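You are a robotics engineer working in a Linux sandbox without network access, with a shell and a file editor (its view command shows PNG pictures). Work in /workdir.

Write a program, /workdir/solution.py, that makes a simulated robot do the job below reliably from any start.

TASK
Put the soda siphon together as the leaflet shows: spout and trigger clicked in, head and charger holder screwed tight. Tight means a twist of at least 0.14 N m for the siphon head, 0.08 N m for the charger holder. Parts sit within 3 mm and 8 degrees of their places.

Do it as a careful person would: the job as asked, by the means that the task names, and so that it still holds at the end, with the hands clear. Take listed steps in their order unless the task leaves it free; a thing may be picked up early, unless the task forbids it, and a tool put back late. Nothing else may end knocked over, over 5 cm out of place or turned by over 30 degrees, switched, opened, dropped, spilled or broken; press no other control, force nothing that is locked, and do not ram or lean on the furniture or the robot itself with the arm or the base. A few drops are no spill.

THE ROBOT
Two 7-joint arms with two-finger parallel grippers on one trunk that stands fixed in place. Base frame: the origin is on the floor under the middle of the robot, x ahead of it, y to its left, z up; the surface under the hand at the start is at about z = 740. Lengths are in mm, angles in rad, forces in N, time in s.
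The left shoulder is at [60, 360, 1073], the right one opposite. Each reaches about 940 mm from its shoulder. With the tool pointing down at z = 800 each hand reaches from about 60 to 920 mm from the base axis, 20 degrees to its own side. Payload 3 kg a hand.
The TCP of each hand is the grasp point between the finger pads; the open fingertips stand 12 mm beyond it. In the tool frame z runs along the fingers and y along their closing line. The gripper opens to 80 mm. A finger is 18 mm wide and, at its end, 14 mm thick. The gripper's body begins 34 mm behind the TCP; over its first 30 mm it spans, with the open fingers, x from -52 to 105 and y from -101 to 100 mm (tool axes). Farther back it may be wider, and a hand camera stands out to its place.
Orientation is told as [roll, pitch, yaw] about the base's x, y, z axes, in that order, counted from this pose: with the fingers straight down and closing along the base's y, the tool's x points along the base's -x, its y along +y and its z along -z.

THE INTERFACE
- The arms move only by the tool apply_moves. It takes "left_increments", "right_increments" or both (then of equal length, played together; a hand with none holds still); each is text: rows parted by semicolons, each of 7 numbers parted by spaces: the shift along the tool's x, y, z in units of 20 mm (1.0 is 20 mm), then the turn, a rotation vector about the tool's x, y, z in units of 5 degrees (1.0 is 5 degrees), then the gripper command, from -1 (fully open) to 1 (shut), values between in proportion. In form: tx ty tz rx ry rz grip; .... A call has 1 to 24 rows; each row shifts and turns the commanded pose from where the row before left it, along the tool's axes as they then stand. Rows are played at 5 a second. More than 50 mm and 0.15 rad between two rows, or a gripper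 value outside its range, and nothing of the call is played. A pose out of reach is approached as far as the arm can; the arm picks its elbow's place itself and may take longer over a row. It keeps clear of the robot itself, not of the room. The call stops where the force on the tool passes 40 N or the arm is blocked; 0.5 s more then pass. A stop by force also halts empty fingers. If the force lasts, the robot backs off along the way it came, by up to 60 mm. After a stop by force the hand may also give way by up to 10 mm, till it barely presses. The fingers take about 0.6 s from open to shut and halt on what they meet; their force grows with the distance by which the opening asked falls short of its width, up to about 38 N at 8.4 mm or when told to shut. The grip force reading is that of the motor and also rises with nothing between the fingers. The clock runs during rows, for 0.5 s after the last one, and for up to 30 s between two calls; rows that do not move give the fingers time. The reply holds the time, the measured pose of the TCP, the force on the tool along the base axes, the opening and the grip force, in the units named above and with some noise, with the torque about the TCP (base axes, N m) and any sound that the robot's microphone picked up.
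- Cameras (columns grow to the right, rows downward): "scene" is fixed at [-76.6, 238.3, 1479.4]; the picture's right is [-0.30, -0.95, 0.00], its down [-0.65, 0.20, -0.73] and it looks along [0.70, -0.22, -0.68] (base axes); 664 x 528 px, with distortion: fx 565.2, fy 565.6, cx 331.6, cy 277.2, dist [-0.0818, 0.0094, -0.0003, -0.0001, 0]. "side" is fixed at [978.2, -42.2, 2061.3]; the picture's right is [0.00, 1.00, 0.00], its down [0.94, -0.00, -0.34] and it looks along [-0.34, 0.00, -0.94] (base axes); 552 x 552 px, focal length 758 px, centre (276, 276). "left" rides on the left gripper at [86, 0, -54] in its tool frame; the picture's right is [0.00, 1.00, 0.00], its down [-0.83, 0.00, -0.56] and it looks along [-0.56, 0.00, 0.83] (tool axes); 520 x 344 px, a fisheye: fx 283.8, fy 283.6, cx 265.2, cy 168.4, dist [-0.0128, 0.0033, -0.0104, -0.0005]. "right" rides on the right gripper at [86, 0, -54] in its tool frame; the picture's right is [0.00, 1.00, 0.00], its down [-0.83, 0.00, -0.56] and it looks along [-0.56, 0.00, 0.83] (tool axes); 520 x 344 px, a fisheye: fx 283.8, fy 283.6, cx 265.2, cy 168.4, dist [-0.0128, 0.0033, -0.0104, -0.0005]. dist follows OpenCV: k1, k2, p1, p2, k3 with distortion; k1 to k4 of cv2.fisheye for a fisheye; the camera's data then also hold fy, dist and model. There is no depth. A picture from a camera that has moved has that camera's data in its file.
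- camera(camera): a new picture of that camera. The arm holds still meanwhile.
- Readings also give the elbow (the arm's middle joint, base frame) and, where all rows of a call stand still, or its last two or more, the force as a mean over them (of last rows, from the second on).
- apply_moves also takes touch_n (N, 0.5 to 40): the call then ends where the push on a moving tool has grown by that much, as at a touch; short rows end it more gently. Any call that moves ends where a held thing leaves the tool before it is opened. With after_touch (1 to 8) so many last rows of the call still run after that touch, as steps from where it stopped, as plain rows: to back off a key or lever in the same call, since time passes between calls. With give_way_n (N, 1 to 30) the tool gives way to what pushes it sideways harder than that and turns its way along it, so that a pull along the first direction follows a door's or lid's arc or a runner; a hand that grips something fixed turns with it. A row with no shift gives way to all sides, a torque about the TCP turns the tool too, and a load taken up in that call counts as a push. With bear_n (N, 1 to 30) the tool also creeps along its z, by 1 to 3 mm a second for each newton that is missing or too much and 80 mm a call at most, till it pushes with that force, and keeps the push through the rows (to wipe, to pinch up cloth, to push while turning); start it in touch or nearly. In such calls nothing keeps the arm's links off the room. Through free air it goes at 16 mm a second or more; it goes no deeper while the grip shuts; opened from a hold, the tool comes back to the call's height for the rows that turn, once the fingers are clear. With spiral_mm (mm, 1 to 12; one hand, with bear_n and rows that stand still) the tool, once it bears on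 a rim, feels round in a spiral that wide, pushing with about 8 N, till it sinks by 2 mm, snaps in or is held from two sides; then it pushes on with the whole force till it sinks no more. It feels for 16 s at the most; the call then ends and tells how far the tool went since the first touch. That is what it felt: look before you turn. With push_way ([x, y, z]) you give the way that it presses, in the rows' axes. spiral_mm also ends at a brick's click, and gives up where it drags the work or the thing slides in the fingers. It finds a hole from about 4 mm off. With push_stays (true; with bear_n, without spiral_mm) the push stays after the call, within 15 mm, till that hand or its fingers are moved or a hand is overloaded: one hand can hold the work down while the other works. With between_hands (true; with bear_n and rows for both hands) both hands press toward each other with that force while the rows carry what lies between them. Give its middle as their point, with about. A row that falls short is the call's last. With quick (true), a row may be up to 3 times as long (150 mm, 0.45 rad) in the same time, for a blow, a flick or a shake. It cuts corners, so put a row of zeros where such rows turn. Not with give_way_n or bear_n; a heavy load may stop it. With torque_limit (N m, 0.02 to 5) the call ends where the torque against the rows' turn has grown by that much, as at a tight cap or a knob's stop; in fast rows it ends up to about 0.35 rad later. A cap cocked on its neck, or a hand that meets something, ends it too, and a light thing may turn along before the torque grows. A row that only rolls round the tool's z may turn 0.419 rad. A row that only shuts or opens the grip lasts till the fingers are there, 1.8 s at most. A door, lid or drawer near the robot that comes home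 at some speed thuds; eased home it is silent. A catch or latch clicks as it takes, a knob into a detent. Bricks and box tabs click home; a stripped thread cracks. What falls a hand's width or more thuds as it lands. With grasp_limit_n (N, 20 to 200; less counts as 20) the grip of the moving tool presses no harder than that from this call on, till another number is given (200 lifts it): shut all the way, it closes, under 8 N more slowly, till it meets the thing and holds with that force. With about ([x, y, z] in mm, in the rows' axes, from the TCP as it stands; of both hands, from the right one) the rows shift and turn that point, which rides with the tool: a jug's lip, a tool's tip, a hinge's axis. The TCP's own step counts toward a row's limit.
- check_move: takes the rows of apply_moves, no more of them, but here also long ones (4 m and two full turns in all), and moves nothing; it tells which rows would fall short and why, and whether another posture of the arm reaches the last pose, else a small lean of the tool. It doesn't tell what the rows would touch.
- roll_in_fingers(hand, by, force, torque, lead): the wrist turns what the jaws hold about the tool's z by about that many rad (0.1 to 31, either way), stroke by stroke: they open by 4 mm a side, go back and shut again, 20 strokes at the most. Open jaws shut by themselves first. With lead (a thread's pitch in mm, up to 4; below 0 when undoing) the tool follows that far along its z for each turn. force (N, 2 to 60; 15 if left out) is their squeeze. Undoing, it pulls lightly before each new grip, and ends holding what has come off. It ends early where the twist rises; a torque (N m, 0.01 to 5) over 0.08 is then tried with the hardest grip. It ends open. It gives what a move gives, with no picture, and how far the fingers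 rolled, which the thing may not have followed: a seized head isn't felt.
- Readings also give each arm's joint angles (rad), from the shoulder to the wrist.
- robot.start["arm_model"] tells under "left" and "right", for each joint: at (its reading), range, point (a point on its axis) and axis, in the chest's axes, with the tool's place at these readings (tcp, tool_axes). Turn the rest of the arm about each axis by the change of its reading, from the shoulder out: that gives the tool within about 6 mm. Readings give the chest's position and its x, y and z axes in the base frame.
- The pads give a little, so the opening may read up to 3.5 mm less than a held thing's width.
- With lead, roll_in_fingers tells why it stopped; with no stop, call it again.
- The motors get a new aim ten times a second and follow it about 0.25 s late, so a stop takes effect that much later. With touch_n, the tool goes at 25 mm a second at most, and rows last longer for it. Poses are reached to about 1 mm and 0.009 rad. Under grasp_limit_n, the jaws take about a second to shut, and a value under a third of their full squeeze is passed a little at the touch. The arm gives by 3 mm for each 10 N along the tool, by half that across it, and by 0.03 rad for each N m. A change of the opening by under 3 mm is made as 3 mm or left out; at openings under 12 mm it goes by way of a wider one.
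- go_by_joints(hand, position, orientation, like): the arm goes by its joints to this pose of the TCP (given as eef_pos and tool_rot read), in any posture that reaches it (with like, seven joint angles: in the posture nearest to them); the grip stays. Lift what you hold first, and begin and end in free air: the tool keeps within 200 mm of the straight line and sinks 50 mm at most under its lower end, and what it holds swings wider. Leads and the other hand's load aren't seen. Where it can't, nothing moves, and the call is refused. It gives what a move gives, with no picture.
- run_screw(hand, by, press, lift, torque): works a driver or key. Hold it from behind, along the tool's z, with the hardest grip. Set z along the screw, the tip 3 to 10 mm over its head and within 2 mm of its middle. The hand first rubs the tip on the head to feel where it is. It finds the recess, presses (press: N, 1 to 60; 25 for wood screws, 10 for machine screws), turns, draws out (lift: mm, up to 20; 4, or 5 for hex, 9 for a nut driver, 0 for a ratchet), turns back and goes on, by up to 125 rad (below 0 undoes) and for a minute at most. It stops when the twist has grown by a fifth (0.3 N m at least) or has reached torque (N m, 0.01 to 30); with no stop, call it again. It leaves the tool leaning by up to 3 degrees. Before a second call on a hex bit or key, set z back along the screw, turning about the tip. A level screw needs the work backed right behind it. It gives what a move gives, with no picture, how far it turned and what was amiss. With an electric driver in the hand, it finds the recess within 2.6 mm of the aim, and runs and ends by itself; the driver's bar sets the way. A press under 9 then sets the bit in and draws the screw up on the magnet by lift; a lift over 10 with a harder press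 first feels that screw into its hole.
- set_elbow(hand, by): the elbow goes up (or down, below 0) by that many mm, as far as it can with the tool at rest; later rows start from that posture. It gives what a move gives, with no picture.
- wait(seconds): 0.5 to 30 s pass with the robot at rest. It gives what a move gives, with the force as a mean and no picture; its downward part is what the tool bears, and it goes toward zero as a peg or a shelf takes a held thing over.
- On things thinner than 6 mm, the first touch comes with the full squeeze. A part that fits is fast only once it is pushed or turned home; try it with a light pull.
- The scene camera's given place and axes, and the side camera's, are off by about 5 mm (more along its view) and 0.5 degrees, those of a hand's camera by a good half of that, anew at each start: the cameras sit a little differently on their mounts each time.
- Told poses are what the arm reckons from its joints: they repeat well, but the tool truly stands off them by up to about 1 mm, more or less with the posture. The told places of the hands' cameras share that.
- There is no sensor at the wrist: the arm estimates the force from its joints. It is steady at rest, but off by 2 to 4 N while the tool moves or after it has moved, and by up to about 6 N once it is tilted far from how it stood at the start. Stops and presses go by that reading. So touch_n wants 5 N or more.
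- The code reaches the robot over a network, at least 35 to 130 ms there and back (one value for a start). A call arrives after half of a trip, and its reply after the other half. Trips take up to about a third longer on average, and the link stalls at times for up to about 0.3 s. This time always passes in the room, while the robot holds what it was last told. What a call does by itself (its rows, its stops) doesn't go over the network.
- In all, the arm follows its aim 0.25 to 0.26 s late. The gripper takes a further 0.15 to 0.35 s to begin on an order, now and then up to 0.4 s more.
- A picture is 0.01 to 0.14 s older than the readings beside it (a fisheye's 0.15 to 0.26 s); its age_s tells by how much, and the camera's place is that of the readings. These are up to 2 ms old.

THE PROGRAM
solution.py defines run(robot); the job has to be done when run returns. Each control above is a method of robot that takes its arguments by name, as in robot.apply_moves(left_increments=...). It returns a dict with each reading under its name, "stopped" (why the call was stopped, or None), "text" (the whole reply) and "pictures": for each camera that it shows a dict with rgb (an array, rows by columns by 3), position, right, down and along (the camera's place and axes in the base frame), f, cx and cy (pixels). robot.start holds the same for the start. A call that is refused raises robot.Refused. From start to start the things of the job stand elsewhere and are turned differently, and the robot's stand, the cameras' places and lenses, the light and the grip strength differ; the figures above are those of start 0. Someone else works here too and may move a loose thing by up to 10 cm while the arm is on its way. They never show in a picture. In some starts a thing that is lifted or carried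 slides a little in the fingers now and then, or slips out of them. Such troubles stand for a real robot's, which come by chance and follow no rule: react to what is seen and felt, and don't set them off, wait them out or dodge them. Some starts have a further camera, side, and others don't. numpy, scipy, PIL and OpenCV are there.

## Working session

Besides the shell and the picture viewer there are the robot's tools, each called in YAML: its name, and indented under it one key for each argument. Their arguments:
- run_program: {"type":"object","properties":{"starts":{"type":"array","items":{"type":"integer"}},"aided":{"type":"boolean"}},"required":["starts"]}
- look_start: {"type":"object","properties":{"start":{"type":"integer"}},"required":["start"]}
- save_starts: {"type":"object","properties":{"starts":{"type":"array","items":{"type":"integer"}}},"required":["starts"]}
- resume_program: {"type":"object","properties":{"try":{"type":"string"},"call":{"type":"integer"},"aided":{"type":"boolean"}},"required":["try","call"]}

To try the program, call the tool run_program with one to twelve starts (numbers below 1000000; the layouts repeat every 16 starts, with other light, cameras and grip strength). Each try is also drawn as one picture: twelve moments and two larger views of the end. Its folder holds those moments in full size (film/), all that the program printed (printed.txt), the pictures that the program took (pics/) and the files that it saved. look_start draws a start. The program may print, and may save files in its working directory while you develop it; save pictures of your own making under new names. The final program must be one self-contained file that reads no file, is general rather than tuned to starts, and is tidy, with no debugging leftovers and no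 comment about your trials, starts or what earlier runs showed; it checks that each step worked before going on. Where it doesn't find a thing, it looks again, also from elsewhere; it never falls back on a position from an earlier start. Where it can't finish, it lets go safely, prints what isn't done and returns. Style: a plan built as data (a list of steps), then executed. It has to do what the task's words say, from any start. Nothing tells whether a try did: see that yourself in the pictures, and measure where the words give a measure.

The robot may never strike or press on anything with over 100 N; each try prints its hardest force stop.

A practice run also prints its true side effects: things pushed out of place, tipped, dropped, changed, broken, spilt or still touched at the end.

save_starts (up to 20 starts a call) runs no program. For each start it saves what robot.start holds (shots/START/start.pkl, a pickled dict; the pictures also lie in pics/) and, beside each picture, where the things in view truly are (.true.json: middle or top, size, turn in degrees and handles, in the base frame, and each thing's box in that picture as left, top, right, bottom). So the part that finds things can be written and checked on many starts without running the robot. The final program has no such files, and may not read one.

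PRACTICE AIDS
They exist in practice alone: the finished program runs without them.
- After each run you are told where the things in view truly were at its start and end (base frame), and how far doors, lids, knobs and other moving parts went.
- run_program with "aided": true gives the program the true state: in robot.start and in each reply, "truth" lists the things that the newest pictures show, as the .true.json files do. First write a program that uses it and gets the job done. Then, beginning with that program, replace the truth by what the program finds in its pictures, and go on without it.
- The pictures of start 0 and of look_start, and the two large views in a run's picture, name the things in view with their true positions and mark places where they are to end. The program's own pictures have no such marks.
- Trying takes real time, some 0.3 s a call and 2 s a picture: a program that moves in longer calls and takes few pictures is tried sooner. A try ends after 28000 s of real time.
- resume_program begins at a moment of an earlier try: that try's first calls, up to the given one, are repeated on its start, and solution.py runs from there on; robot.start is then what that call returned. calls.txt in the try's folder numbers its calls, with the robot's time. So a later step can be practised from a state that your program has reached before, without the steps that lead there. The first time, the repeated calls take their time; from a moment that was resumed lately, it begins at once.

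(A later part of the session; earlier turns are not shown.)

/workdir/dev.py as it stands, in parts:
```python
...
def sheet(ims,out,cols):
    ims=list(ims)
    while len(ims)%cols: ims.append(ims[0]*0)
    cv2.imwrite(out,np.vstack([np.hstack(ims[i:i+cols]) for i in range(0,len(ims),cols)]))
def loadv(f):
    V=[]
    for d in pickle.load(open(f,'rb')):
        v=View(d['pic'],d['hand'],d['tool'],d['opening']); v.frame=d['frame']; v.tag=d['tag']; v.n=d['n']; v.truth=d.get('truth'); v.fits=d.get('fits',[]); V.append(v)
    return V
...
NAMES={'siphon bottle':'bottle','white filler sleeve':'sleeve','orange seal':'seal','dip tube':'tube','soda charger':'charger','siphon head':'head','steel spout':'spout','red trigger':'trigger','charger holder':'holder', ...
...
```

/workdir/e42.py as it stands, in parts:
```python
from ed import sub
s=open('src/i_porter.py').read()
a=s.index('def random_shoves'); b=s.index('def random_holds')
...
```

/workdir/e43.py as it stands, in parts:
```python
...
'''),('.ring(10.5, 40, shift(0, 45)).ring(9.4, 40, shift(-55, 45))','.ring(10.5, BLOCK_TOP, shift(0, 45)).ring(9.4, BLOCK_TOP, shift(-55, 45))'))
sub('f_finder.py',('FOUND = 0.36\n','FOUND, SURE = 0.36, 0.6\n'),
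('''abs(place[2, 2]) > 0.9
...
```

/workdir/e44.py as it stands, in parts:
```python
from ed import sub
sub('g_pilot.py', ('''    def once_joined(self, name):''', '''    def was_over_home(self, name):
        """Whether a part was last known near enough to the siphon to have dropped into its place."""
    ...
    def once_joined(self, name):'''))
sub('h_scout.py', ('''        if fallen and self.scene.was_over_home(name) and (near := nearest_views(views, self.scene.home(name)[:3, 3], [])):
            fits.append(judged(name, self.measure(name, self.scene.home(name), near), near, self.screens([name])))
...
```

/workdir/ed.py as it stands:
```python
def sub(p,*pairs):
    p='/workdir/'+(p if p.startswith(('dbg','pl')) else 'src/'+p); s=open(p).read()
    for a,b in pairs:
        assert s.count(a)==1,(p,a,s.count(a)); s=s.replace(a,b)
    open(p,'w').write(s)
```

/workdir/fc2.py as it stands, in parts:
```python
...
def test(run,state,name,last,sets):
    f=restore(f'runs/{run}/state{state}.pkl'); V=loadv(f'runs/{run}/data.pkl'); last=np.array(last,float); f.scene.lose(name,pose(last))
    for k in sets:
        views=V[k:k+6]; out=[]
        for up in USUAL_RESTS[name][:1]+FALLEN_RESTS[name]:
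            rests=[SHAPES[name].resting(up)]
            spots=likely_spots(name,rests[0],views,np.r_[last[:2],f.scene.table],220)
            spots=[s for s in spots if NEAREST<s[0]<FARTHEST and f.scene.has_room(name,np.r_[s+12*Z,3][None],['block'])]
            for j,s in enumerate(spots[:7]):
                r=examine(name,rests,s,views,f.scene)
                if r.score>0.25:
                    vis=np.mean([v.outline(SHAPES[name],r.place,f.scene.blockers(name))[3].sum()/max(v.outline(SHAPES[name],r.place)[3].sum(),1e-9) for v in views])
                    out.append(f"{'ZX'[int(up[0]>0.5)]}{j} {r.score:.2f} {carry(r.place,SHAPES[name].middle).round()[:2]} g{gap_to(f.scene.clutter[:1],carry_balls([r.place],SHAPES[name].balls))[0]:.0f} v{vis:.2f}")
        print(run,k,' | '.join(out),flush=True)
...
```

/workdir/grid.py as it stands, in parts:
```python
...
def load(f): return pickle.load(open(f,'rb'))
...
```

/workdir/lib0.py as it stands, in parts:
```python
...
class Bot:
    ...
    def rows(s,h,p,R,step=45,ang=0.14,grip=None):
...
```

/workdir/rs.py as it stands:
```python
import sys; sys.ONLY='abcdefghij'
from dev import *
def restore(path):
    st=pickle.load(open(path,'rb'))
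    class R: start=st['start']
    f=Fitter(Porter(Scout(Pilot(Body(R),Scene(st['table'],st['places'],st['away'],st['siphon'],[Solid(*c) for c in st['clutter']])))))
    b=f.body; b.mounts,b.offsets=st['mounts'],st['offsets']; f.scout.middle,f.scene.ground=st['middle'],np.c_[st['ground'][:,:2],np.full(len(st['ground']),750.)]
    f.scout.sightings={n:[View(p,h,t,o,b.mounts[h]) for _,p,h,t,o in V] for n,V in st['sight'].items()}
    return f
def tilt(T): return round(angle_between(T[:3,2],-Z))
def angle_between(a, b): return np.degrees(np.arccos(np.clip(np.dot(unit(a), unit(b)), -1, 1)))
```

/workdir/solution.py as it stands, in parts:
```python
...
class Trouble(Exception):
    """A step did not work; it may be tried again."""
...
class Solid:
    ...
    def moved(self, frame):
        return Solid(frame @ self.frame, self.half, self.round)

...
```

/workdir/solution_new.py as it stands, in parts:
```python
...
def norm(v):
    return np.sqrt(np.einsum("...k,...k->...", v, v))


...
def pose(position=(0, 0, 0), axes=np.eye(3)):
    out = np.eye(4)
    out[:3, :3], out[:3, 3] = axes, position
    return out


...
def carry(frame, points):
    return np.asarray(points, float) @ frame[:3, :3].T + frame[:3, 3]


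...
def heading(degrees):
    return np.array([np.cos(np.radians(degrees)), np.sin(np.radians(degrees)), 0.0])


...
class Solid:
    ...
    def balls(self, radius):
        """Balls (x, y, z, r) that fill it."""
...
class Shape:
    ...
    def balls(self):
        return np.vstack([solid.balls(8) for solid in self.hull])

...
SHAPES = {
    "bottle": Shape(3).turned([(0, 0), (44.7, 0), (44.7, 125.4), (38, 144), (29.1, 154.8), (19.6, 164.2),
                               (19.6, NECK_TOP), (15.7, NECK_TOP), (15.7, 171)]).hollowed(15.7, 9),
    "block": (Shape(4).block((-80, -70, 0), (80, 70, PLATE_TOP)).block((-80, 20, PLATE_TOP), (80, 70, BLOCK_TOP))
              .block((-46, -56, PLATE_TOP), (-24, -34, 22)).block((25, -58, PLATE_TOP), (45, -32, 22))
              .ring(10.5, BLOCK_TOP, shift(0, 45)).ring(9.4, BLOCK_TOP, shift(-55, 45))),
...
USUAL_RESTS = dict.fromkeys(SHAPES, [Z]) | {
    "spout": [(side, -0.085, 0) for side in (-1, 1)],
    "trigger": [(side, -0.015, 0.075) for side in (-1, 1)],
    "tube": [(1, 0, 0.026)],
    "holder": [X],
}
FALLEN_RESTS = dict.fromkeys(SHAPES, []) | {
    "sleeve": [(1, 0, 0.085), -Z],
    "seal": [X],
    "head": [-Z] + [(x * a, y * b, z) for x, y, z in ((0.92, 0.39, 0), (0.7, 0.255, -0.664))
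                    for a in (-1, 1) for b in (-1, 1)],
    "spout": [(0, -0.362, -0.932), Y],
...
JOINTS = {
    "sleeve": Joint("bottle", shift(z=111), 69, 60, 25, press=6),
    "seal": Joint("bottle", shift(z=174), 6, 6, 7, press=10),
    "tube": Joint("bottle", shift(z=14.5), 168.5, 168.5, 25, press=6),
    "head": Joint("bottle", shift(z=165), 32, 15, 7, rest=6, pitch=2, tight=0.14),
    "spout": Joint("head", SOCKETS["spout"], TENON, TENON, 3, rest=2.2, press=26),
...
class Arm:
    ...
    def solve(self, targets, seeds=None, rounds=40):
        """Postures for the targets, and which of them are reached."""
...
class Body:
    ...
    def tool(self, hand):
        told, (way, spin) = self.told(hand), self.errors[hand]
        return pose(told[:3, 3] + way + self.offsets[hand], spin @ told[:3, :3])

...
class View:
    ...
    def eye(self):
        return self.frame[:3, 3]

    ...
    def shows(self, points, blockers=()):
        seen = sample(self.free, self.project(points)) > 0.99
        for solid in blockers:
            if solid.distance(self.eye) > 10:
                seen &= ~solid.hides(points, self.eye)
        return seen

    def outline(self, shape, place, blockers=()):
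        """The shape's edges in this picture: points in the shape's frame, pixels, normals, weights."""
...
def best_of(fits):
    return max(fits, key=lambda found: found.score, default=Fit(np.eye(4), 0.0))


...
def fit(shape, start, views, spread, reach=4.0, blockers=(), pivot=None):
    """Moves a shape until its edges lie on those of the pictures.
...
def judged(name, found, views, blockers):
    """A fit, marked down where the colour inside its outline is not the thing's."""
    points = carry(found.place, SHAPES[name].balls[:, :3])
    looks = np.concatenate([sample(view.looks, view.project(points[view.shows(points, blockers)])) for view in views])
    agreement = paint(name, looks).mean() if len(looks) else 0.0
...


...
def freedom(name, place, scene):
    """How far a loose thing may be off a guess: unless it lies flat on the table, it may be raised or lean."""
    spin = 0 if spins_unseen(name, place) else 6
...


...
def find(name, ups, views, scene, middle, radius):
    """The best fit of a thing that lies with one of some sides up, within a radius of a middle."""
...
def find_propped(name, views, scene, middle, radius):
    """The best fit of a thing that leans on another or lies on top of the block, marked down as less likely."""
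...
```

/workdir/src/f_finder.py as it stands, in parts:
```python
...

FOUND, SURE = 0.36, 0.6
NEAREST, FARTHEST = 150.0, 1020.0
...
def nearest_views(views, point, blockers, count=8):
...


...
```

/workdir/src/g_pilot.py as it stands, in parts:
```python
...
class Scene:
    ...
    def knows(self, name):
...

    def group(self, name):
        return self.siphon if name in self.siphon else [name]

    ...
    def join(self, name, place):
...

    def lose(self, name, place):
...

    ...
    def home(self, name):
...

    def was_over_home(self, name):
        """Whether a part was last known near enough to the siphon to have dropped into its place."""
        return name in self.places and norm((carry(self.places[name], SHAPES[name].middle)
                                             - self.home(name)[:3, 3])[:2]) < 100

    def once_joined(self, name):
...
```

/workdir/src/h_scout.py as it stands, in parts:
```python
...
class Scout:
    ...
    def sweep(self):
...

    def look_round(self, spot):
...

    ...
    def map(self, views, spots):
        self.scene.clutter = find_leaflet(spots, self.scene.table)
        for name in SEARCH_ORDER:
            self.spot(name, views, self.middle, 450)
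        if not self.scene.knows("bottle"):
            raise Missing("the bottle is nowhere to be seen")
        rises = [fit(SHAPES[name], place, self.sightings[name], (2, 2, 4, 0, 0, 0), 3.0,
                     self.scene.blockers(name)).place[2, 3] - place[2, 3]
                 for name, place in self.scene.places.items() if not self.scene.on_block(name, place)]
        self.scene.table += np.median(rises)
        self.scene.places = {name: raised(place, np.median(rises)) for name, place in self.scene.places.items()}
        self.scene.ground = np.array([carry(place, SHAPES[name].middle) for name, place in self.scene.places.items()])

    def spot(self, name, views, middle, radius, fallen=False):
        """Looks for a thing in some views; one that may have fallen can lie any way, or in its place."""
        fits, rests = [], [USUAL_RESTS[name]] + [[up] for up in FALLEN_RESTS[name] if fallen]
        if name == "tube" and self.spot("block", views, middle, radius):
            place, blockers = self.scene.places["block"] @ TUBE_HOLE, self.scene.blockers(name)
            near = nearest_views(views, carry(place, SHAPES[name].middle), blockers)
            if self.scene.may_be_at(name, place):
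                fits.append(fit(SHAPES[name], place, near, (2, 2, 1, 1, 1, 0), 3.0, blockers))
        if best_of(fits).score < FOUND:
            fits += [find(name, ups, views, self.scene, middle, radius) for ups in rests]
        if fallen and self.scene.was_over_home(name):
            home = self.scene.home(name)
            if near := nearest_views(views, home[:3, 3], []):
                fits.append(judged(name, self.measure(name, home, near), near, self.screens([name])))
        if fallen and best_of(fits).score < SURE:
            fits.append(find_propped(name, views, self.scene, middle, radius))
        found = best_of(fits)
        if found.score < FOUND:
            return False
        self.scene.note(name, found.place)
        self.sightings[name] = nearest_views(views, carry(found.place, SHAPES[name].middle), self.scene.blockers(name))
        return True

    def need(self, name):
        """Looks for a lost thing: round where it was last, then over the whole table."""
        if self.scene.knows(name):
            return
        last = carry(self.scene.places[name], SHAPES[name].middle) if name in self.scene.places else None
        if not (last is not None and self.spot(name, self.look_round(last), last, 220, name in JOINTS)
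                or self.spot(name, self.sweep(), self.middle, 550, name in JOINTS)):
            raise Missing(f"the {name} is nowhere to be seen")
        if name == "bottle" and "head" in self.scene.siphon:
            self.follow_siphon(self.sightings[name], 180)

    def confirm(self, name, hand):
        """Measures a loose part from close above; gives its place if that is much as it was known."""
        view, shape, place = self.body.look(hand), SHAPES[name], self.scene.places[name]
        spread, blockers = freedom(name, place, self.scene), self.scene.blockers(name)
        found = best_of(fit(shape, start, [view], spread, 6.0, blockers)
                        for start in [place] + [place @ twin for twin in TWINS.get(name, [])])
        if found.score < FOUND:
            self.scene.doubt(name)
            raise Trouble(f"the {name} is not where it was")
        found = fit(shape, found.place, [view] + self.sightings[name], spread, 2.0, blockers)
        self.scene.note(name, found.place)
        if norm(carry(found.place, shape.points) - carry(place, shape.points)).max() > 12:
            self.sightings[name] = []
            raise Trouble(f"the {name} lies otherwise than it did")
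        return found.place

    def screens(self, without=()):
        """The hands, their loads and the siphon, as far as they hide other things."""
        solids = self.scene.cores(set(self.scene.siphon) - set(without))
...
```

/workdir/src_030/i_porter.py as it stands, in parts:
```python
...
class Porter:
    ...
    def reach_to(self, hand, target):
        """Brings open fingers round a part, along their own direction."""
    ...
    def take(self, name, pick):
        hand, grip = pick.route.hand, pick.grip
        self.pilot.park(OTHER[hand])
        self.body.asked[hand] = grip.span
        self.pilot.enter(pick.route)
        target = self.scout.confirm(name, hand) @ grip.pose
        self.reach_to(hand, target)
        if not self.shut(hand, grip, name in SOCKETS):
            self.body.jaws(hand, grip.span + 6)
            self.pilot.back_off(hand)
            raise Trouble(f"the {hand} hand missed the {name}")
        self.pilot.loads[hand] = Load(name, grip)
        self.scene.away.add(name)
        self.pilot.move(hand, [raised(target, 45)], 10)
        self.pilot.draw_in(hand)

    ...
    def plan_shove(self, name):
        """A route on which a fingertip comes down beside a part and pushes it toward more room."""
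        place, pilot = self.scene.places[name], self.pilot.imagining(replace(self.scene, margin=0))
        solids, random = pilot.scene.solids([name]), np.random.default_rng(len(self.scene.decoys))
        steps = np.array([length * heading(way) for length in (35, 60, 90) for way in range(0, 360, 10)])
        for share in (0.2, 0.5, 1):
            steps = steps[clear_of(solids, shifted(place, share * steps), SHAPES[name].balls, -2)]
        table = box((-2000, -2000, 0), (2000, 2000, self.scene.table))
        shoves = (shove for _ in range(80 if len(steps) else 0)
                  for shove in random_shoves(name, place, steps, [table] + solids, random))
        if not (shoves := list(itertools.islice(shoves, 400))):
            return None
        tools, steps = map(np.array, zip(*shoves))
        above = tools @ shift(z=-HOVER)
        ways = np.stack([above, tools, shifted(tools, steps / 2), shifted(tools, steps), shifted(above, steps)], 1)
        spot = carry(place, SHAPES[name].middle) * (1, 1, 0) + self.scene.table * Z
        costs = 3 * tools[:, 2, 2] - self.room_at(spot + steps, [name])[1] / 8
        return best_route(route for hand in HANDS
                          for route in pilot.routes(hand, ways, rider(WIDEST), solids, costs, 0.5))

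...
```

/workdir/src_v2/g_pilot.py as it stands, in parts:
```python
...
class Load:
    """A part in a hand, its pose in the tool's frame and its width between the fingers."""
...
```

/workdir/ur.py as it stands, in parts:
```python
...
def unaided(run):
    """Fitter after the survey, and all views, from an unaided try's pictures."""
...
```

View /workdir/v/s65_a.png

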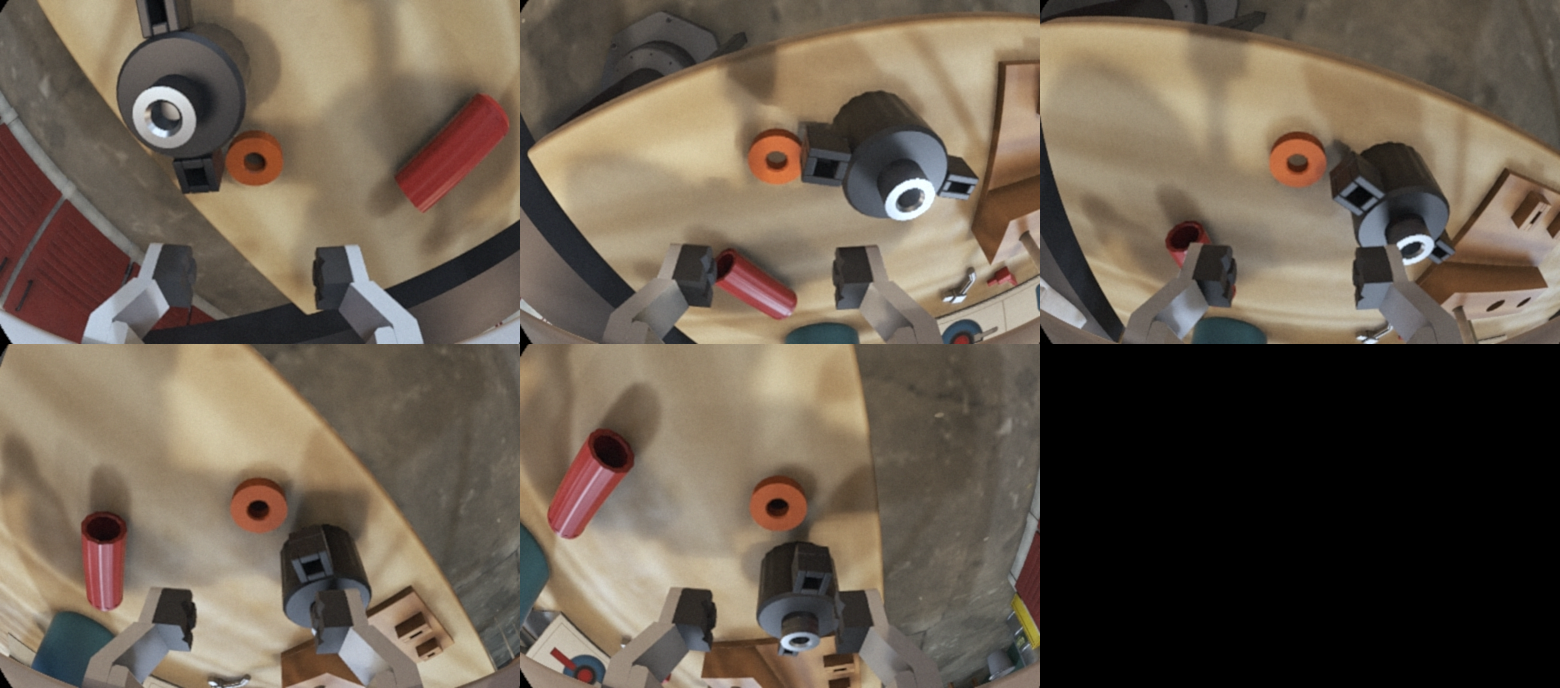

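```bash
cd /workdir && cat > pp.py <<'EOF'
import sys,glob,json,os,numpy as np
run=sys.argv[1]; a,b=int(sys.argv[2]),int(sys.argv[3])
for j in sorted(glob.glob(f'runs/{run}/pics/*.json'),key=lambda p:int(os.path.basename(p).split('_')[0])):
    n,h=os.path.basename(j)[:-5].split('_'); p=json.load(open(j))
    if a<=int(n)<=b: print(n,h[0],np.round(p['position']).astype(int).tolist(),end=' | ')
EOF
python3 pp.py 030_start58 250 520; echo; echo; python3 pp.py 030_start65 780 1100
```

```text
255 r [439, -227, 1053] | 257 l [642, -53, 1009] | 266 r [731, -166, 879] | 278 r [763, -206, 851] | 299 r [654, 52, 1163] | 302 r [479, 1, 1156] | 305 r [563, -128, 1172] | 308 r [386, -210, 1140] | 311 r [607, -276, 1155] | 314 r [759, -177, 1162] | 319 r [466, -218, 891] | 334 r [461, -217, 1044] | 336 l [642, -53, 1004] | 340 r [462, -218, 1013] | 342 l [642, -53, 1004] | 350 r [460, -218, 1053] | 352 l [642, -53, 1004] | 362 r [547, -367, 1041] | 374 r [486, -207, 1040] | 388 r [485, -207, 1038] | 399 r [485, -208, 1036] | 413 r [485, -208, 1037] | 424 r [485, -206, 1034] | 443 r [485, -206, 1033] | 462 r [492, -376, 1032] | 464 l [315, -96, 979] | 473 r [640, -83, 877] | 487 r [522, -297, 1174] | 489 l [634, -106, 1288] | 503 l [523, -223, 1029] | 505 r [609, -503, 1061] | 508 l [521, -222, 1013] | 510 r [609, -503, 1061] | 

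783 l [450, -280, 1109] | 795 l [446, -282, 1108] | 806 l [443, -284, 1106] | 819 l [464, -268, 1106] | 842 l [348, -142, 1100] | 844 r [402, -463, 1082] | 
```

View /workdir/runs/030_start58/film.png

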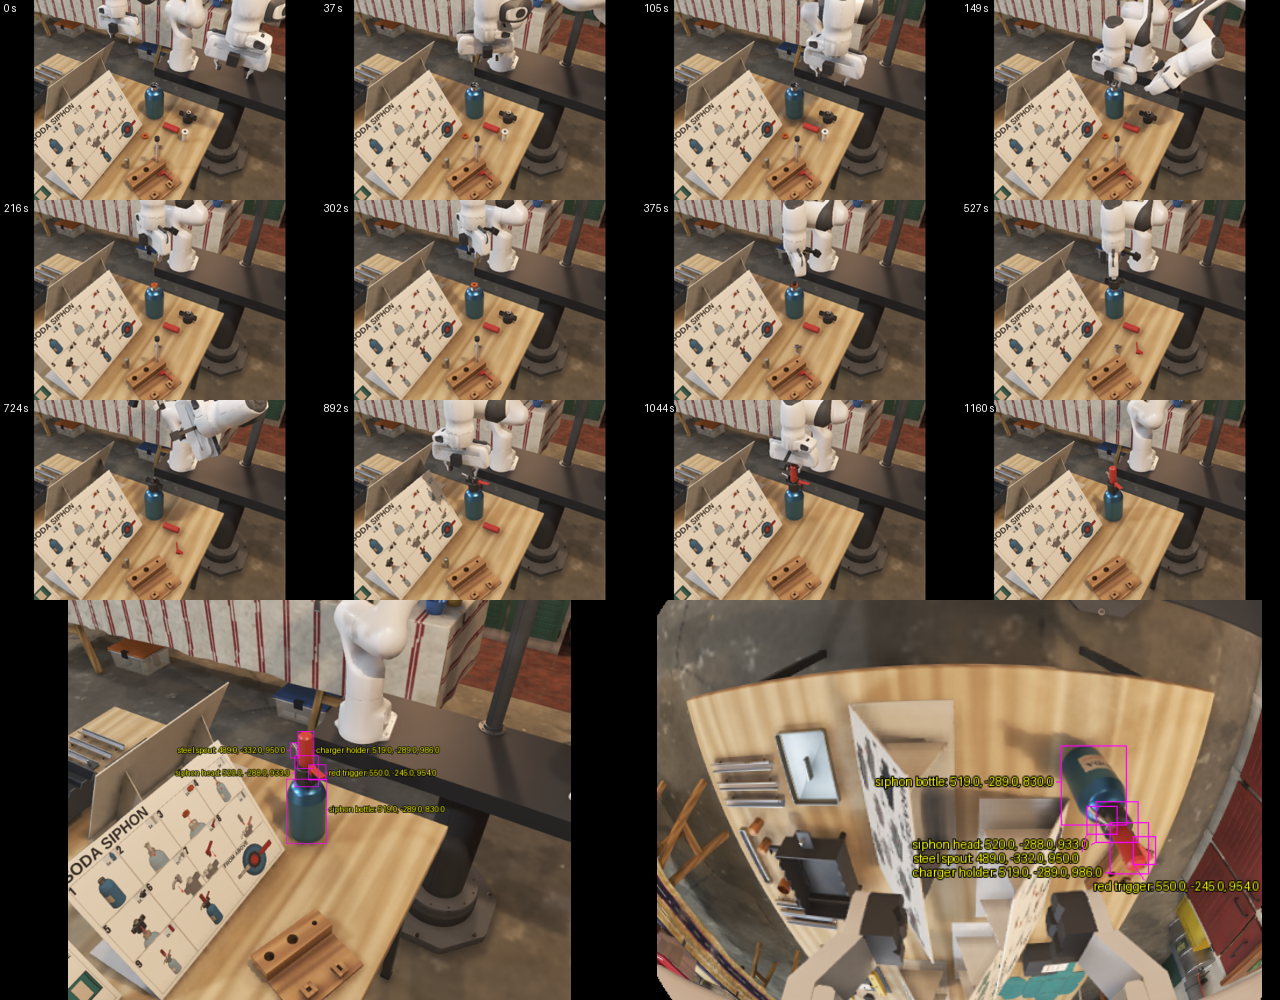

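```bash
cd /workdir && python3 pp.py 030_start65 660 790; python3 - <<'EOF'
import cv2,numpy as np,glob
ims=[cv2.imread(f'/workdir/runs/030_start58/pics/{n:03d}_right.png') for n in (266,278)]
cv2.imwrite('/workdir/v/s58_a.png',cv2.resize(np.hstack(ims),None,fx=1.5,fy=1.5,interpolation=cv2.INTER_CUBIC))
EOF
```

```text
664 l [335, 52, 880] | 677 l [556, -9, 1186] | 679 r [462, -282, 1246] | 693 r [454, -280, 1156] | 695 l [599, -13, 1087] | 697 r [454, -280, 1156] | 699 l [599, -13, 1087] | 705 r [455, -278, 1086] | 707 l [599, -13, 1087] | 715 r [456, -277, 1128] | 717 l [599, -13, 1087] | 726 l [455, -278, 1138] | 738 l [470, -263, 1154] | 740 r [404, -484, 1085] | 742 l [470, -263, 1154] | 744 r [404, -484, 1085] | 750 l [468, -261, 1086] | 752 r [404, -484, 1085] | 759 l [468, -257, 1126] | 761 r [404, -484, 1085] | 770 l [487, -191, 1113] | 783 l [450, -280, 1109] | 
```

View /workdir/v/s58_a.png

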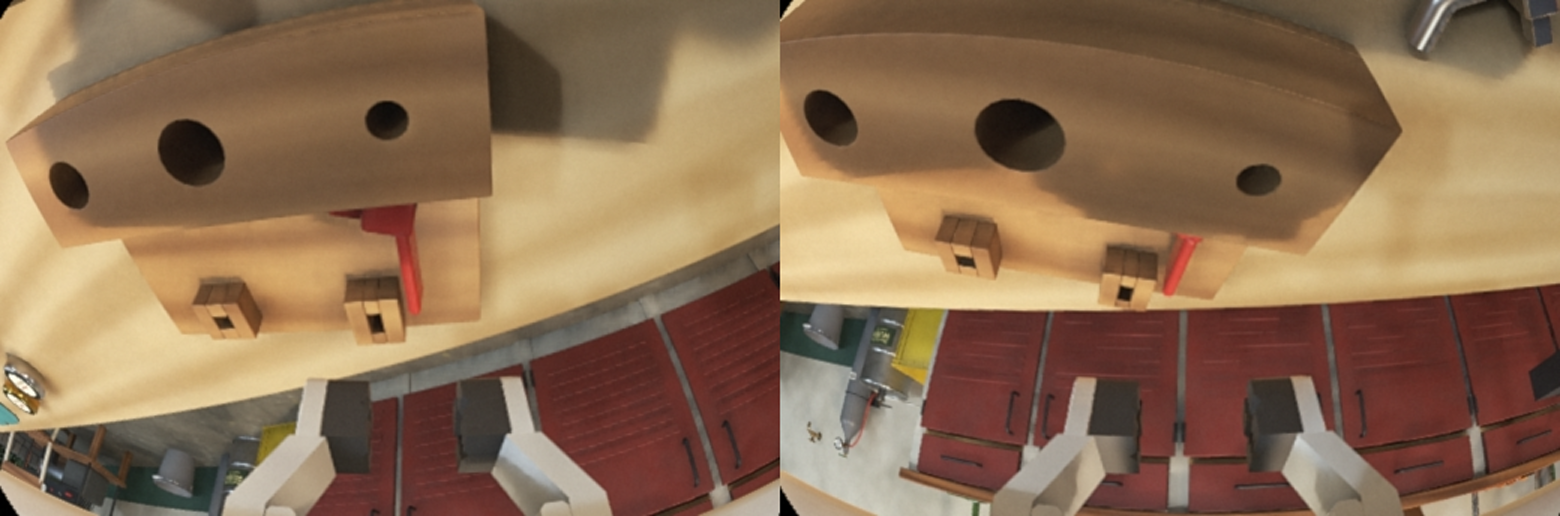

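```bash
cd /workdir && cat > nb1.py <<'EOF'
from rs import *
import os,re
rng=np.random.default_rng(0); rows=[]
for run in sorted(glob.glob('runs/02[79]_start*')):
    if not os.path.exists(run+'/data.pkl'): continue
    V=loadv(run+'/data.pkl')
    for st in sorted(glob.glob(run+'/state*.pkl'),key=lambda p:int(re.findall(r'state(\d+)',p)[0])):
        n=int(re.findall(r'state(\d+)',st)[0]); nxt=[v for v in V if v.n>n][:1]
        if not nxt or nxt[0].eye[2]>960 or nxt[0].n>n+12: continue
        v=nxt[0]; f=restore(st); sc=f.scene; spot=v.tool[:3,3]+v.tool[:3,2]*65
        for name in list(JOINTS):
            if name in sc.siphon or not sc.knows(name): continue
            for fake in (0,1):
                place=sc.places[name]
                if fake: place=pose(rng.uniform(40,100)*heading(rng.uniform(0,360)))@place
                blockers=sc.blockers(name); pts=carry(place,SHAPES[name].balls[:,:3]); d=norm((pts.mean(0)-spot)[:2])
                vis=v.shows(pts,blockers).mean()
                if d>220 or d<25 or vis<0.5: continue
                r=fit(SHAPES[name],place,[v],freedom(name,place,sc),4.0,blockers); j=judged(name,r,[v],blockers)
                rows.append((fake,name,d,vis,r.score,j.score,run[5:],v.n))
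pickle.dump(rows,open('v/nb1.pkl','wb'))
for fake in (0,1):
    for lo in (0.5,0.8,0.95):
        R=[r for r in rows if r[0]==fake and r[3]>=lo]
        print(fake,lo,len(R),np.percentile([r[5] for r in R],[0,2,5,25,50,75,95,98,100]))
for r in sorted([r for r in rows if not r[0]],key=lambda r:r[5])[:14]: print(r[1],*np.round(r[2:6],2),r[6:])
EOF
python3 nb1.py
```

```text
0 0.5 136 [0.01 0.02 0.24 0.59 0.66 0.73 0.8  0.84 0.87]
0 0.8 120 [0.01 0.02 0.27 0.58 0.66 0.72 0.79 0.83 0.87]
0 0.95 108 [0.01 0.02 0.43 0.59 0.66 0.73 0.8  0.84 0.87]
1 0.5 183 [0.   0.   0.01 0.02 0.03 0.06 0.13 0.19 0.33]
1 0.8 145 [0.   0.   0.01 0.01 0.03 0.06 0.11 0.13 0.19]
1 0.95 127 [0.   0.   0.01 0.01 0.03 0.05 0.11 0.14 0.19]
trigger 32.48 1.0 0.01 0.01 ('029_start48', 455)
holder 106.55 0.94 0.03 0.01 ('027_start33', 261)
holder 68.44 1.0 0.04 0.02 ('027_start33', 512)
holder 43.4 1.0 0.04 0.02 ('027_start33', 607)
trigger 168.61 1.0 0.07 0.03 ('029_start48', 397)
trigger 31.15 1.0 0.14 0.11 ('027_start39', 290)
charger 219.68 0.52 0.18 0.14 ('027_start46', 488)
charger 102.4 0.89 0.28 0.28 ('027_start43', 642)
spout 68.67 1.0 0.43 0.43 ('029_start54', 362)
spout 25.34 1.0 0.45 0.45 ('027_start40', 392)
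spout 123.55 0.83 0.45 0.45 ('027_start33', 261)
charger 94.33 1.0 0.48 0.48 ('027_start39', 290)
spout 134.62 1.0 0.51 0.51 ('027_start37', 71)
trigger 55.45 1.0 0.51 0.51 ('027_start33', 261)
```

```bash
cd /workdir && for r in 029_start48 027_start33 027_start39; do echo == $r; cut -c1-150 runs/$r/printed.txt; done; python3 - <<'EOF'
from rs import *
import re
ims=[]
for run,n,name in (('029_start48',455,'trigger'),('027_start33',512,'holder'),('027_start39',290,'trigger'),('027_start46',488,'charger'),('027_start43',642,'charger'),('029_start48',397,'trigger')):
    V=loadv(f'runs/{run}/data.pkl'); v=[v for v in V if v.n==n][0]
    k=max(int(re.findall(r'state(\d+)',p)[0]) for p in glob.glob(f'runs/{run}/state*.pkl') if int(re.findall(r'state(\d+)',p)[0])<n)
    f=restore(f'runs/{run}/state{k}.pkl')
    im=v.rgb[:,:,::-1].copy()
    for p in v.outline(SHAPES[name],f.scene.places[name])[1]: cv2.circle(im,tuple(np.round(p).astype(int)),1,(0,255,0),-1)
    cv2.putText(im,f'{run} {n} {name}',(3,13),0,0.45,(0,255,255),1); ims.append(im)
sheet(ims,'v/nb1.png',3)
EOF
```

```text
== 029_start48
The head is tight: 0.26 N m after 1107 degrees.
Trying to click the trigger in: the trigger is not where it was
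The holder is tight: 0.32 N m after 1107 degrees.
The siphon is put together.
calls 724 clock 1239 cpu 256 views 121
== 027_start33
Trying to screw the head tight: the right hand finds no place to watch from
Trying to screw the head tight: the right hand finds no place to watch from
The head is tight: 0.33 N m after 1170 degrees.
Trying to set the holder over the charger: the holder is not where it was
The holder is tight: 0.46 N m after 1107 degrees.
The siphon is put together.
calls 776 clock 1342 cpu 239 views 123
== 027_start39
Trying to put the seal into the neck: the seal slipped out of the left hand
Trying to have the spout within easy reach: the spout slipped out of the right hand
Trying to have the trigger within easy reach: the trigger is not where it was
The head is tight: 0.46 N m after 1113 degrees.
The holder is tight: 0.29 N m after 1107 degrees.
The siphon is put together.
calls 793 clock 1310 cpu 249 views 133
```

View /workdir/v/nb1.png

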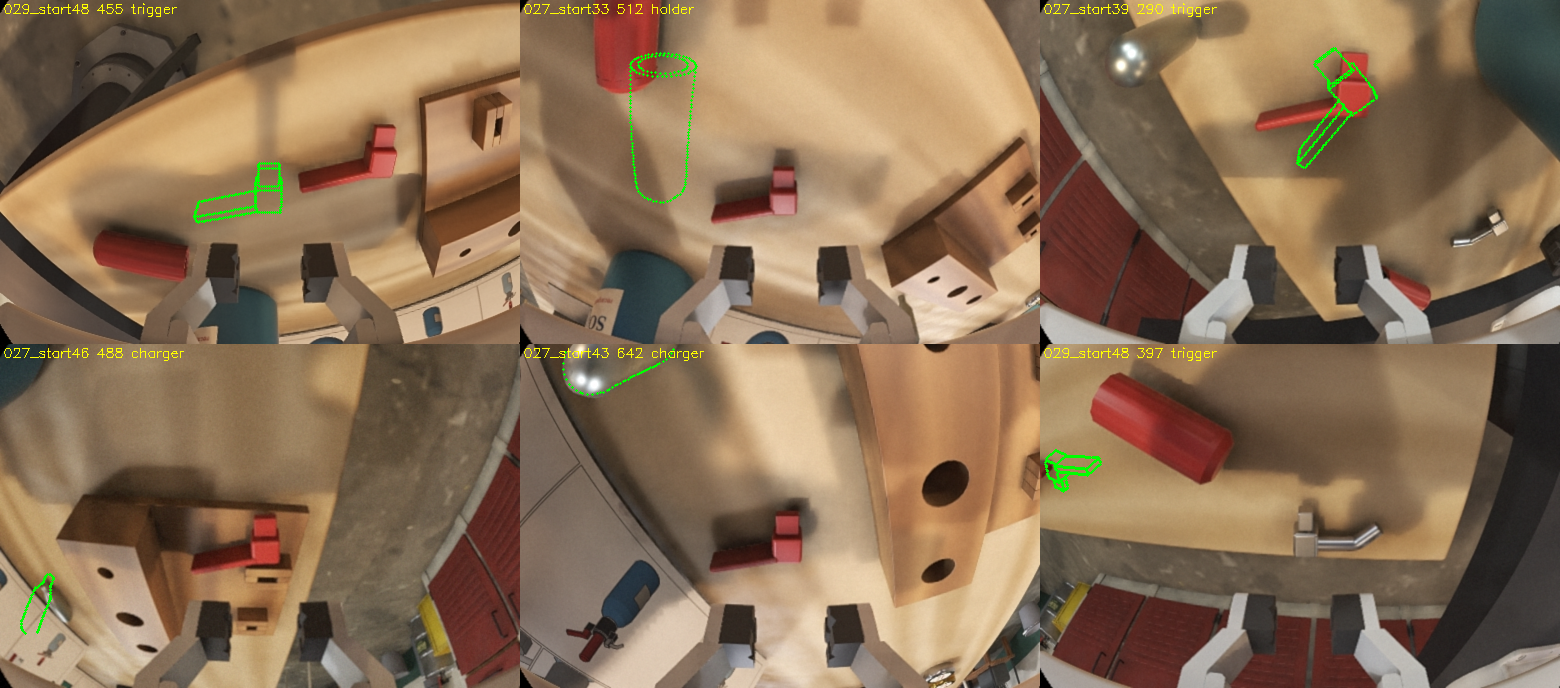

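```bash
cd /workdir && cat runs/02[1-9]_start*/printed.txt runs/030*/printed.txt | grep -o "the [a-z]* is not where it was" | sort | uniq -c; cat > e45.py <<'EOF'
from ed import sub
sub('f_finder.py', ('FOUND, SURE = 0.36, 0.6', 'ABSENT, FOUND, SURE = 0.15, 0.36, 0.6'))
sub('g_pilot.py', ('''    def group(self, name):''', '''    def middle_of(self, name):
        return carry(self.places[name], SHAPES[name].middle)

    def group(self, name):'''),
('''        return name in self.places and norm((carry(self.places[name], SHAPES[name].middle)
                                             - self.home(name)[:3, 3])[:2]) < 100
''', '''        return name in self.places and norm((self.middle_of(name) - self.home(name)[:3, 3])[:2]) < 100
'''))
sub('h_scout.py',
('''np.array([carry(place, SHAPES[name].middle) for name, place in self.scene.places.items()])''',
 '''np.array([self.scene.middle_of(name) for name in self.scene.places])'''),
('''nearest_views(views, carry(found.place, SHAPES[name].middle), self.scene.blockers(name))
        return True
''', '''nearest_views(views, self.scene.middle_of(name), self.scene.blockers(name))
        return True

    def strays(self, views, spot):
        """The loose parts round a spot that are not where some views should show them."""
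        for name in filter(self.scene.knows, JOINTS):
            place, blockers = self.scene.places[name], self.scene.blockers(name)
            points = carry(place, SHAPES[name].balls[:, :3])
            showing = [view for view in views if view.shows(points, blockers).mean() > 0.8]
            if showing and name not in self.scene.siphon and norm((self.scene.middle_of(name) - spot)[:2]) < 200:
                found = fit(SHAPES[name], place, showing, freedom(name, place, self.scene), 4.0, blockers)
                if judged(name, found, showing, blockers).score < ABSENT:
                    yield name

    def search_round(self, name):
        """Looks for a thing round where it was last, and for any parts there that have been moved."""
        last = self.scene.middle_of(name)
        views = self.look_round(last)
        strays = list(self.strays(views, last))
        self.scene.away.update(strays)
        for lost in [name] + strays:
            self.spot(lost, views, self.scene.middle_of(lost), 220, lost in JOINTS)
'''),
('''        last = carry(self.scene.places[name], SHAPES[name].middle) if name in self.scene.places else None
        if not (last is not None and self.spot(name, self.look_round(last), last, 220, name in JOINTS)
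                or self.spot(name, self.sweep(), self.middle, 550, name in JOINTS)):
            raise''', '''        if name in self.scene.places:
            self.search_round(name)
        if not self.scene.knows(name) and not self.spot(name, self.sweep(), self.middle, 550, name in JOINTS):
            raise'''),
('''        """Measures a loose part from close above; gives its place if that is much as it was known."""''',
 '''        """Measures a loose part from close above; gives its place if it and those round it lie as they did."""'''),
('''            raise Trouble(f"the {name} lies otherwise than it did")
''', '''            raise Trouble(f"the {name} lies otherwise than it did")
        if stray := next(self.strays([view], self.scene.middle_of(name)), None):
            self.scene.away.add(name)
            raise Trouble(f"the {stray} is not where it was")
'''))
sub('i_porter.py',
('''        target = self.scout.confirm(name, hand) @ grip.pose
        self.reach_to(hand, target)''', '''        target = self.scout.confirm(name, hand) @ grip.pose
        self.scene.away.add(name)
        self.reach_to(hand, target)'''),
('''        self.pilot.loads[hand] = Load(name, grip)
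        self.scene.away.add(name)
''', '''        self.pilot.loads[hand] = Load(name, grip)
'''),
('''carry(place, SHAPES[name].middle) * (1, 1, 0)''', '''self.scene.middle_of(name) * (1, 1, 0)'''))
EOF
python3 e45.py && python3 build.py && python3 undef.py solution.py; cp solution_030.py solution.py
cat > nb2.py <<'EOF'
from ur import *
f,V=unaided('030_start65'); sc=f.scene
print({n:sc.middle_of(n).round().tolist() for n in sc.places})
sc.join('sleeve',sc.home('sleeve'))
for n in (131,139,147,155,163):
    v=[v for v in V if v.n==n][0]; v.opening=43; print(n,list(f.scout.strays([v],sc.middle_of('seal'))))
EOF
python3 nb2.py
```

```text
      3 the charger is not where it was
      5 the head is not where it was
      3 the holder is not where it was
      2 the seal is not where it was
      4 the siphon is not where it was
      1 the sleeve is not where it was
      5 the spout is not where it was
      7 the trigger is not where it was
      1 the tube is not where it was
undefined {}
unused []
attrs set()
long []
{'bottle': [405.0, -205.0, 829.0], 'block': [640.0, 12.0, 760.0], 'tube': [584.0, -32.0, 839.0], 'head': [485.0, -29.0, 768.0], 'holder': [377.0, -51.0, 755.0], 'sleeve': [702.0, 19.0, 781.0], 'seal': [423.0, 54.0, 745.0], 'trigger': [636.0, -175.0, 748.0], 'spout': [568.0, -144.0, 746.0], 'charger': [668.0, -107.0, 773.0]}
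131 []
139 []
147 []
155 []
163 []
```

```bash
cd /workdir && cat >> nb2.py <<'EOF'
for n in (131,139,147,155,163):
    v=[v for v in V if v.n==n][0]; name='head'; place=sc.places[name]; b=sc.blockers(name); pts=carry(place,SHAPES[name].balls[:,:3])
    r=fit(SHAPES[name],place,[v],freedom(name,place,sc),4.0,b); print(n,'visible',round(v.shows(pts,b).mean(),2),round(r.score,2),round(judged(name,r,[v],b).score,2))
EOF
python3 nb2.py | tail -5; grep -l "the siphon is not where it was" runs/02[1-9]_start*/printed.txt runs/030*/printed.txt; grep -l "the tube is not where it was" runs/02[1-9]_start*/printed.txt
```

```text
131 visible 0.28 0.02 0.01
139 visible 0.56 0.06 0.03
147 visible 0.02 0.02 0.01
155 visible 0.04 0.01 0.0
163 visible 0.02 0.01 0.0
runs/021_start24/printed.txt
runs/023_start26/printed.txt
runs/025_start47/printed.txt
```

```bash
cd /workdir && cat > rg1.py <<'EOF'
from rs import *
import os,re
events=[]
for run in sorted(glob.glob('runs/02[4789]_start*')):
    if not os.path.exists(run+'/data.pkl'): continue
    lines=open(run+'/log.txt').read().split('\n'); looks=[]; state=None
    for i,l in enumerate(lines):
        if m:=re.match(r'==== .*after call (\d+)',l): state=int(m[1]); looks=[]
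        elif m:=re.match(r'(\d+) look . view (\d+)',l): looks.append(int(m[2]))
        elif (m:=re.match(r'>+ spot (\w+)',l)) and state and m[1] in JOINTS:
            res=next((x for x in lines[i:] if x.startswith('   = spot')),'')
            if looks: events.append((run,state,m[1],looks,res))
            looks=[]
        elif l.startswith(('>','!!','   = ')): looks=[]
print(len(events))
k,K=int(sys.argv[1]),2; last_run=None
for run,state,name,looks,res in events[k::K]:
    if len(looks)<3 or len(looks)>6 or not os.path.exists(f'{run}/state{state}.pkl'): continue
    if run!=last_run: V=loadv(run+'/data.pkl'); last_run=run
    views=[V[j] for j in looks]; f=restore(f'{run}/state{state}.pkl'); sc=f.scene
    # the spot that the views were aimed at
    A=sum(np.eye(3)-np.outer(v.frame[:3,2],v.frame[:3,2]) for v in views); b=sum((np.eye(3)-np.outer(v.frame[:3,2],v.frame[:3,2]))@v.eye for v in views); last=np.linalg.solve(A,b)
    sc.lose(name,pose(last)); truth=[t for v in views for t in v.truth or [] if NAMES.get(t['name'])==name]
    strays=list(f.scout.strays(views,last))
    flat=best_of(find(name,ups,views,sc,last,220) for ups in [USUAL_RESTS[name]]+[[u] for u in FALLEN_RESTS[name]])
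    t=time.time(); prop=find_propped(name,views,sc,last,220) if flat.score<SURE else None
    mid=lambda r: carry(r.place,SHAPES[name].middle).round().astype(int).tolist()
    print(run[5:],name,truth and (truth[-1]['centre'],truth[-1]['tilt']),f'flat {flat.score:.2f}',mid(flat),prop and f'prop {prop.score:.2f} {mid(prop)} {time.time()-t:.0f}s','WINS'*bool(prop and prop.score>max(flat.score,FOUND)),strays or '',flush=True)
EOF
export OMP_NUM_THREADS=1 OPENBLAS_NUM_THREADS=1; (timeout 1500 python3 rg1.py 0 > rg_0.txt 2>&1 &) ; timeout 560 python3 rg1.py 1 > rg_1.txt 2>&1; cat rg_0.txt rg_1.txt
```

```text
132
024_start32 sleeve ([829.0, 1.0, 771.0], 0) flat 0.63 [829, 1, 772] None  
024_start32 holder ([346.0, 34.0, 755.0], 90) flat 0.73 [346, 35, 755] None  
024_start32 holder ([345.0, 47.0, 755.0], 90) flat 0.71 [345, 47, 755] None  
024_start34 seal ([677.0, -87.0, 744.0], 0) flat 0.80 [677, -87, 744] None  
024_start34 head ([562.0, -11.0, 768.0], 0) flat 0.76 [563, -11, 768] None  
024_start35 seal ([438.0, -54.0, 744.0], 0) flat 0.66 [439, -54, 744] None  
024_start35 holder ([327.0, -90.0, 755.0], 90) flat 0.71 [327, -90, 755] None  
024_start38 trigger ([718.0, -79.0, 747.0], 85) flat 0.63 [717, -79, 748] None  ['head']
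024_start44 seal ([569.0, -84.0, 744.0], 0) flat 0.75 [569, -83, 745] None  
024_start44 seal ([561.0, -106.0, 744.0], 180) flat 0.74 [561, -106, 745] None  
024_start44 trigger ([570.0, -136.0, 747.0], 85) flat 0.65 [570, -136, 747] None  
024_start45 seal ([918.0, -90.0, 744.0], 180) flat 0.83 [918, -90, 744] None  
024_start45 seal ([918.0, -90.0, 744.0], 180) flat 0.83 [918, -90, 744] None  
024_start45 seal ([918.0, -90.0, 744.0], 180) flat 0.83 [918, -90, 744] None  
024_start45 seal ([918.0, -90.0, 744.0], 180) flat 0.83 [918, -90, 744] None  
024_start47 tube ([584.0, -36.0, 747.0], 88) flat 0.86 [584, -36, 747] None  
024_start47 tube ([609.0, -64.0, 747.0], 89) flat 0.82 [608, -64, 747] None  
027_start33 spout ([575.0, -110.0, 746.0], 90) flat 0.65 [576, -110, 746] None  
027_start33 holder ([336.0, 0.0, 755.0], 90) flat 0.81 [336, 1, 755] None  
027_start37 seal ([383.0, -64.0, 744.0], 0) flat 0.67 [383, -64, 744] None  
027_start39 spout ([545.0, -20.0, 746.0], 90) flat 0.68 [544, -20, 745] None  
027_start39 trigger ([572.0, -64.0, 747.0], 85) flat 0.69 [571, -65, 747] None  
027_start40 tube ([543.0, -48.0, 747.0], 88) flat 0.79 [544, -48, 748] None  
027_start41 trigger ([562.0, -54.0, 747.0], 85) flat 0.70 [562, -54, 747] None  
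027_start42 trigger ([639.0, -93.0, 747.0], 85) flat 0.70 [638, -94, 747] None  
027_start43 spout ([365.0, 62.0, 766.0], 90) flat 0.63 [365, 62, 766] None  
027_start43 spout ([332.0, -8.0, 766.0], 90) flat 0.59 [332, -8, 766] prop 0.52 [332, -8, 766] 300s  
027_start43 trigger ([713.0, -93.0, 747.0], 85) flat 0.62 [713, -93, 747] None  
027_start43 holder ([545.0, 33.0, 755.0], 90) flat 0.78 [544, 33, 755] None  
027_start46 head ([364.0, 286.0, 768.0], 0) flat 0.66 [364, 286, 768] None  
027_start46 charger ([724.0, 453.0, 749.0], 90) flat 0.61 [724, 453, 748] None  
027_start46 charger ([724.0, 453.0, 749.0], 90) flat 0.61 [724, 453, 748] None  
132
024_start32 holder ([457.0, -15.0, 755.0], 90) flat 0.78 [458, -14, 755] None  
024_start32 holder ([345.0, 35.0, 755.0], 90) flat 0.73 [345, 35, 755] None  
024_start32 holder ([346.0, 45.0, 755.0], 90) flat 0.72 [346, 46, 755] None  
024_start34 spout ([771.0, -78.0, 746.0], 90) flat 0.68 [770, -78, 746] None  
024_start35 seal ([411.0, -38.0, 744.0], 0) flat 0.65 [412, -38, 744] None  
024_start35 trigger ([412.0, -37.0, 747.0], 85) flat 0.54 [413, -37, 747] prop 0.49 [413, -36, 747] 54s  
024_start38 spout ([642.0, -29.0, 746.0], 90) flat 0.59 [641, -30, 746] prop 0.52 [641, -30, 747] 360s  ['head']
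024_start38 head ([532.0, -57.0, 768.0], 0) flat 0.72 [532, -57, 768] None  
024_start44 seal ([577.0, -78.0, 744.0], 0) flat 0.75 [578, -78, 745] None  
```

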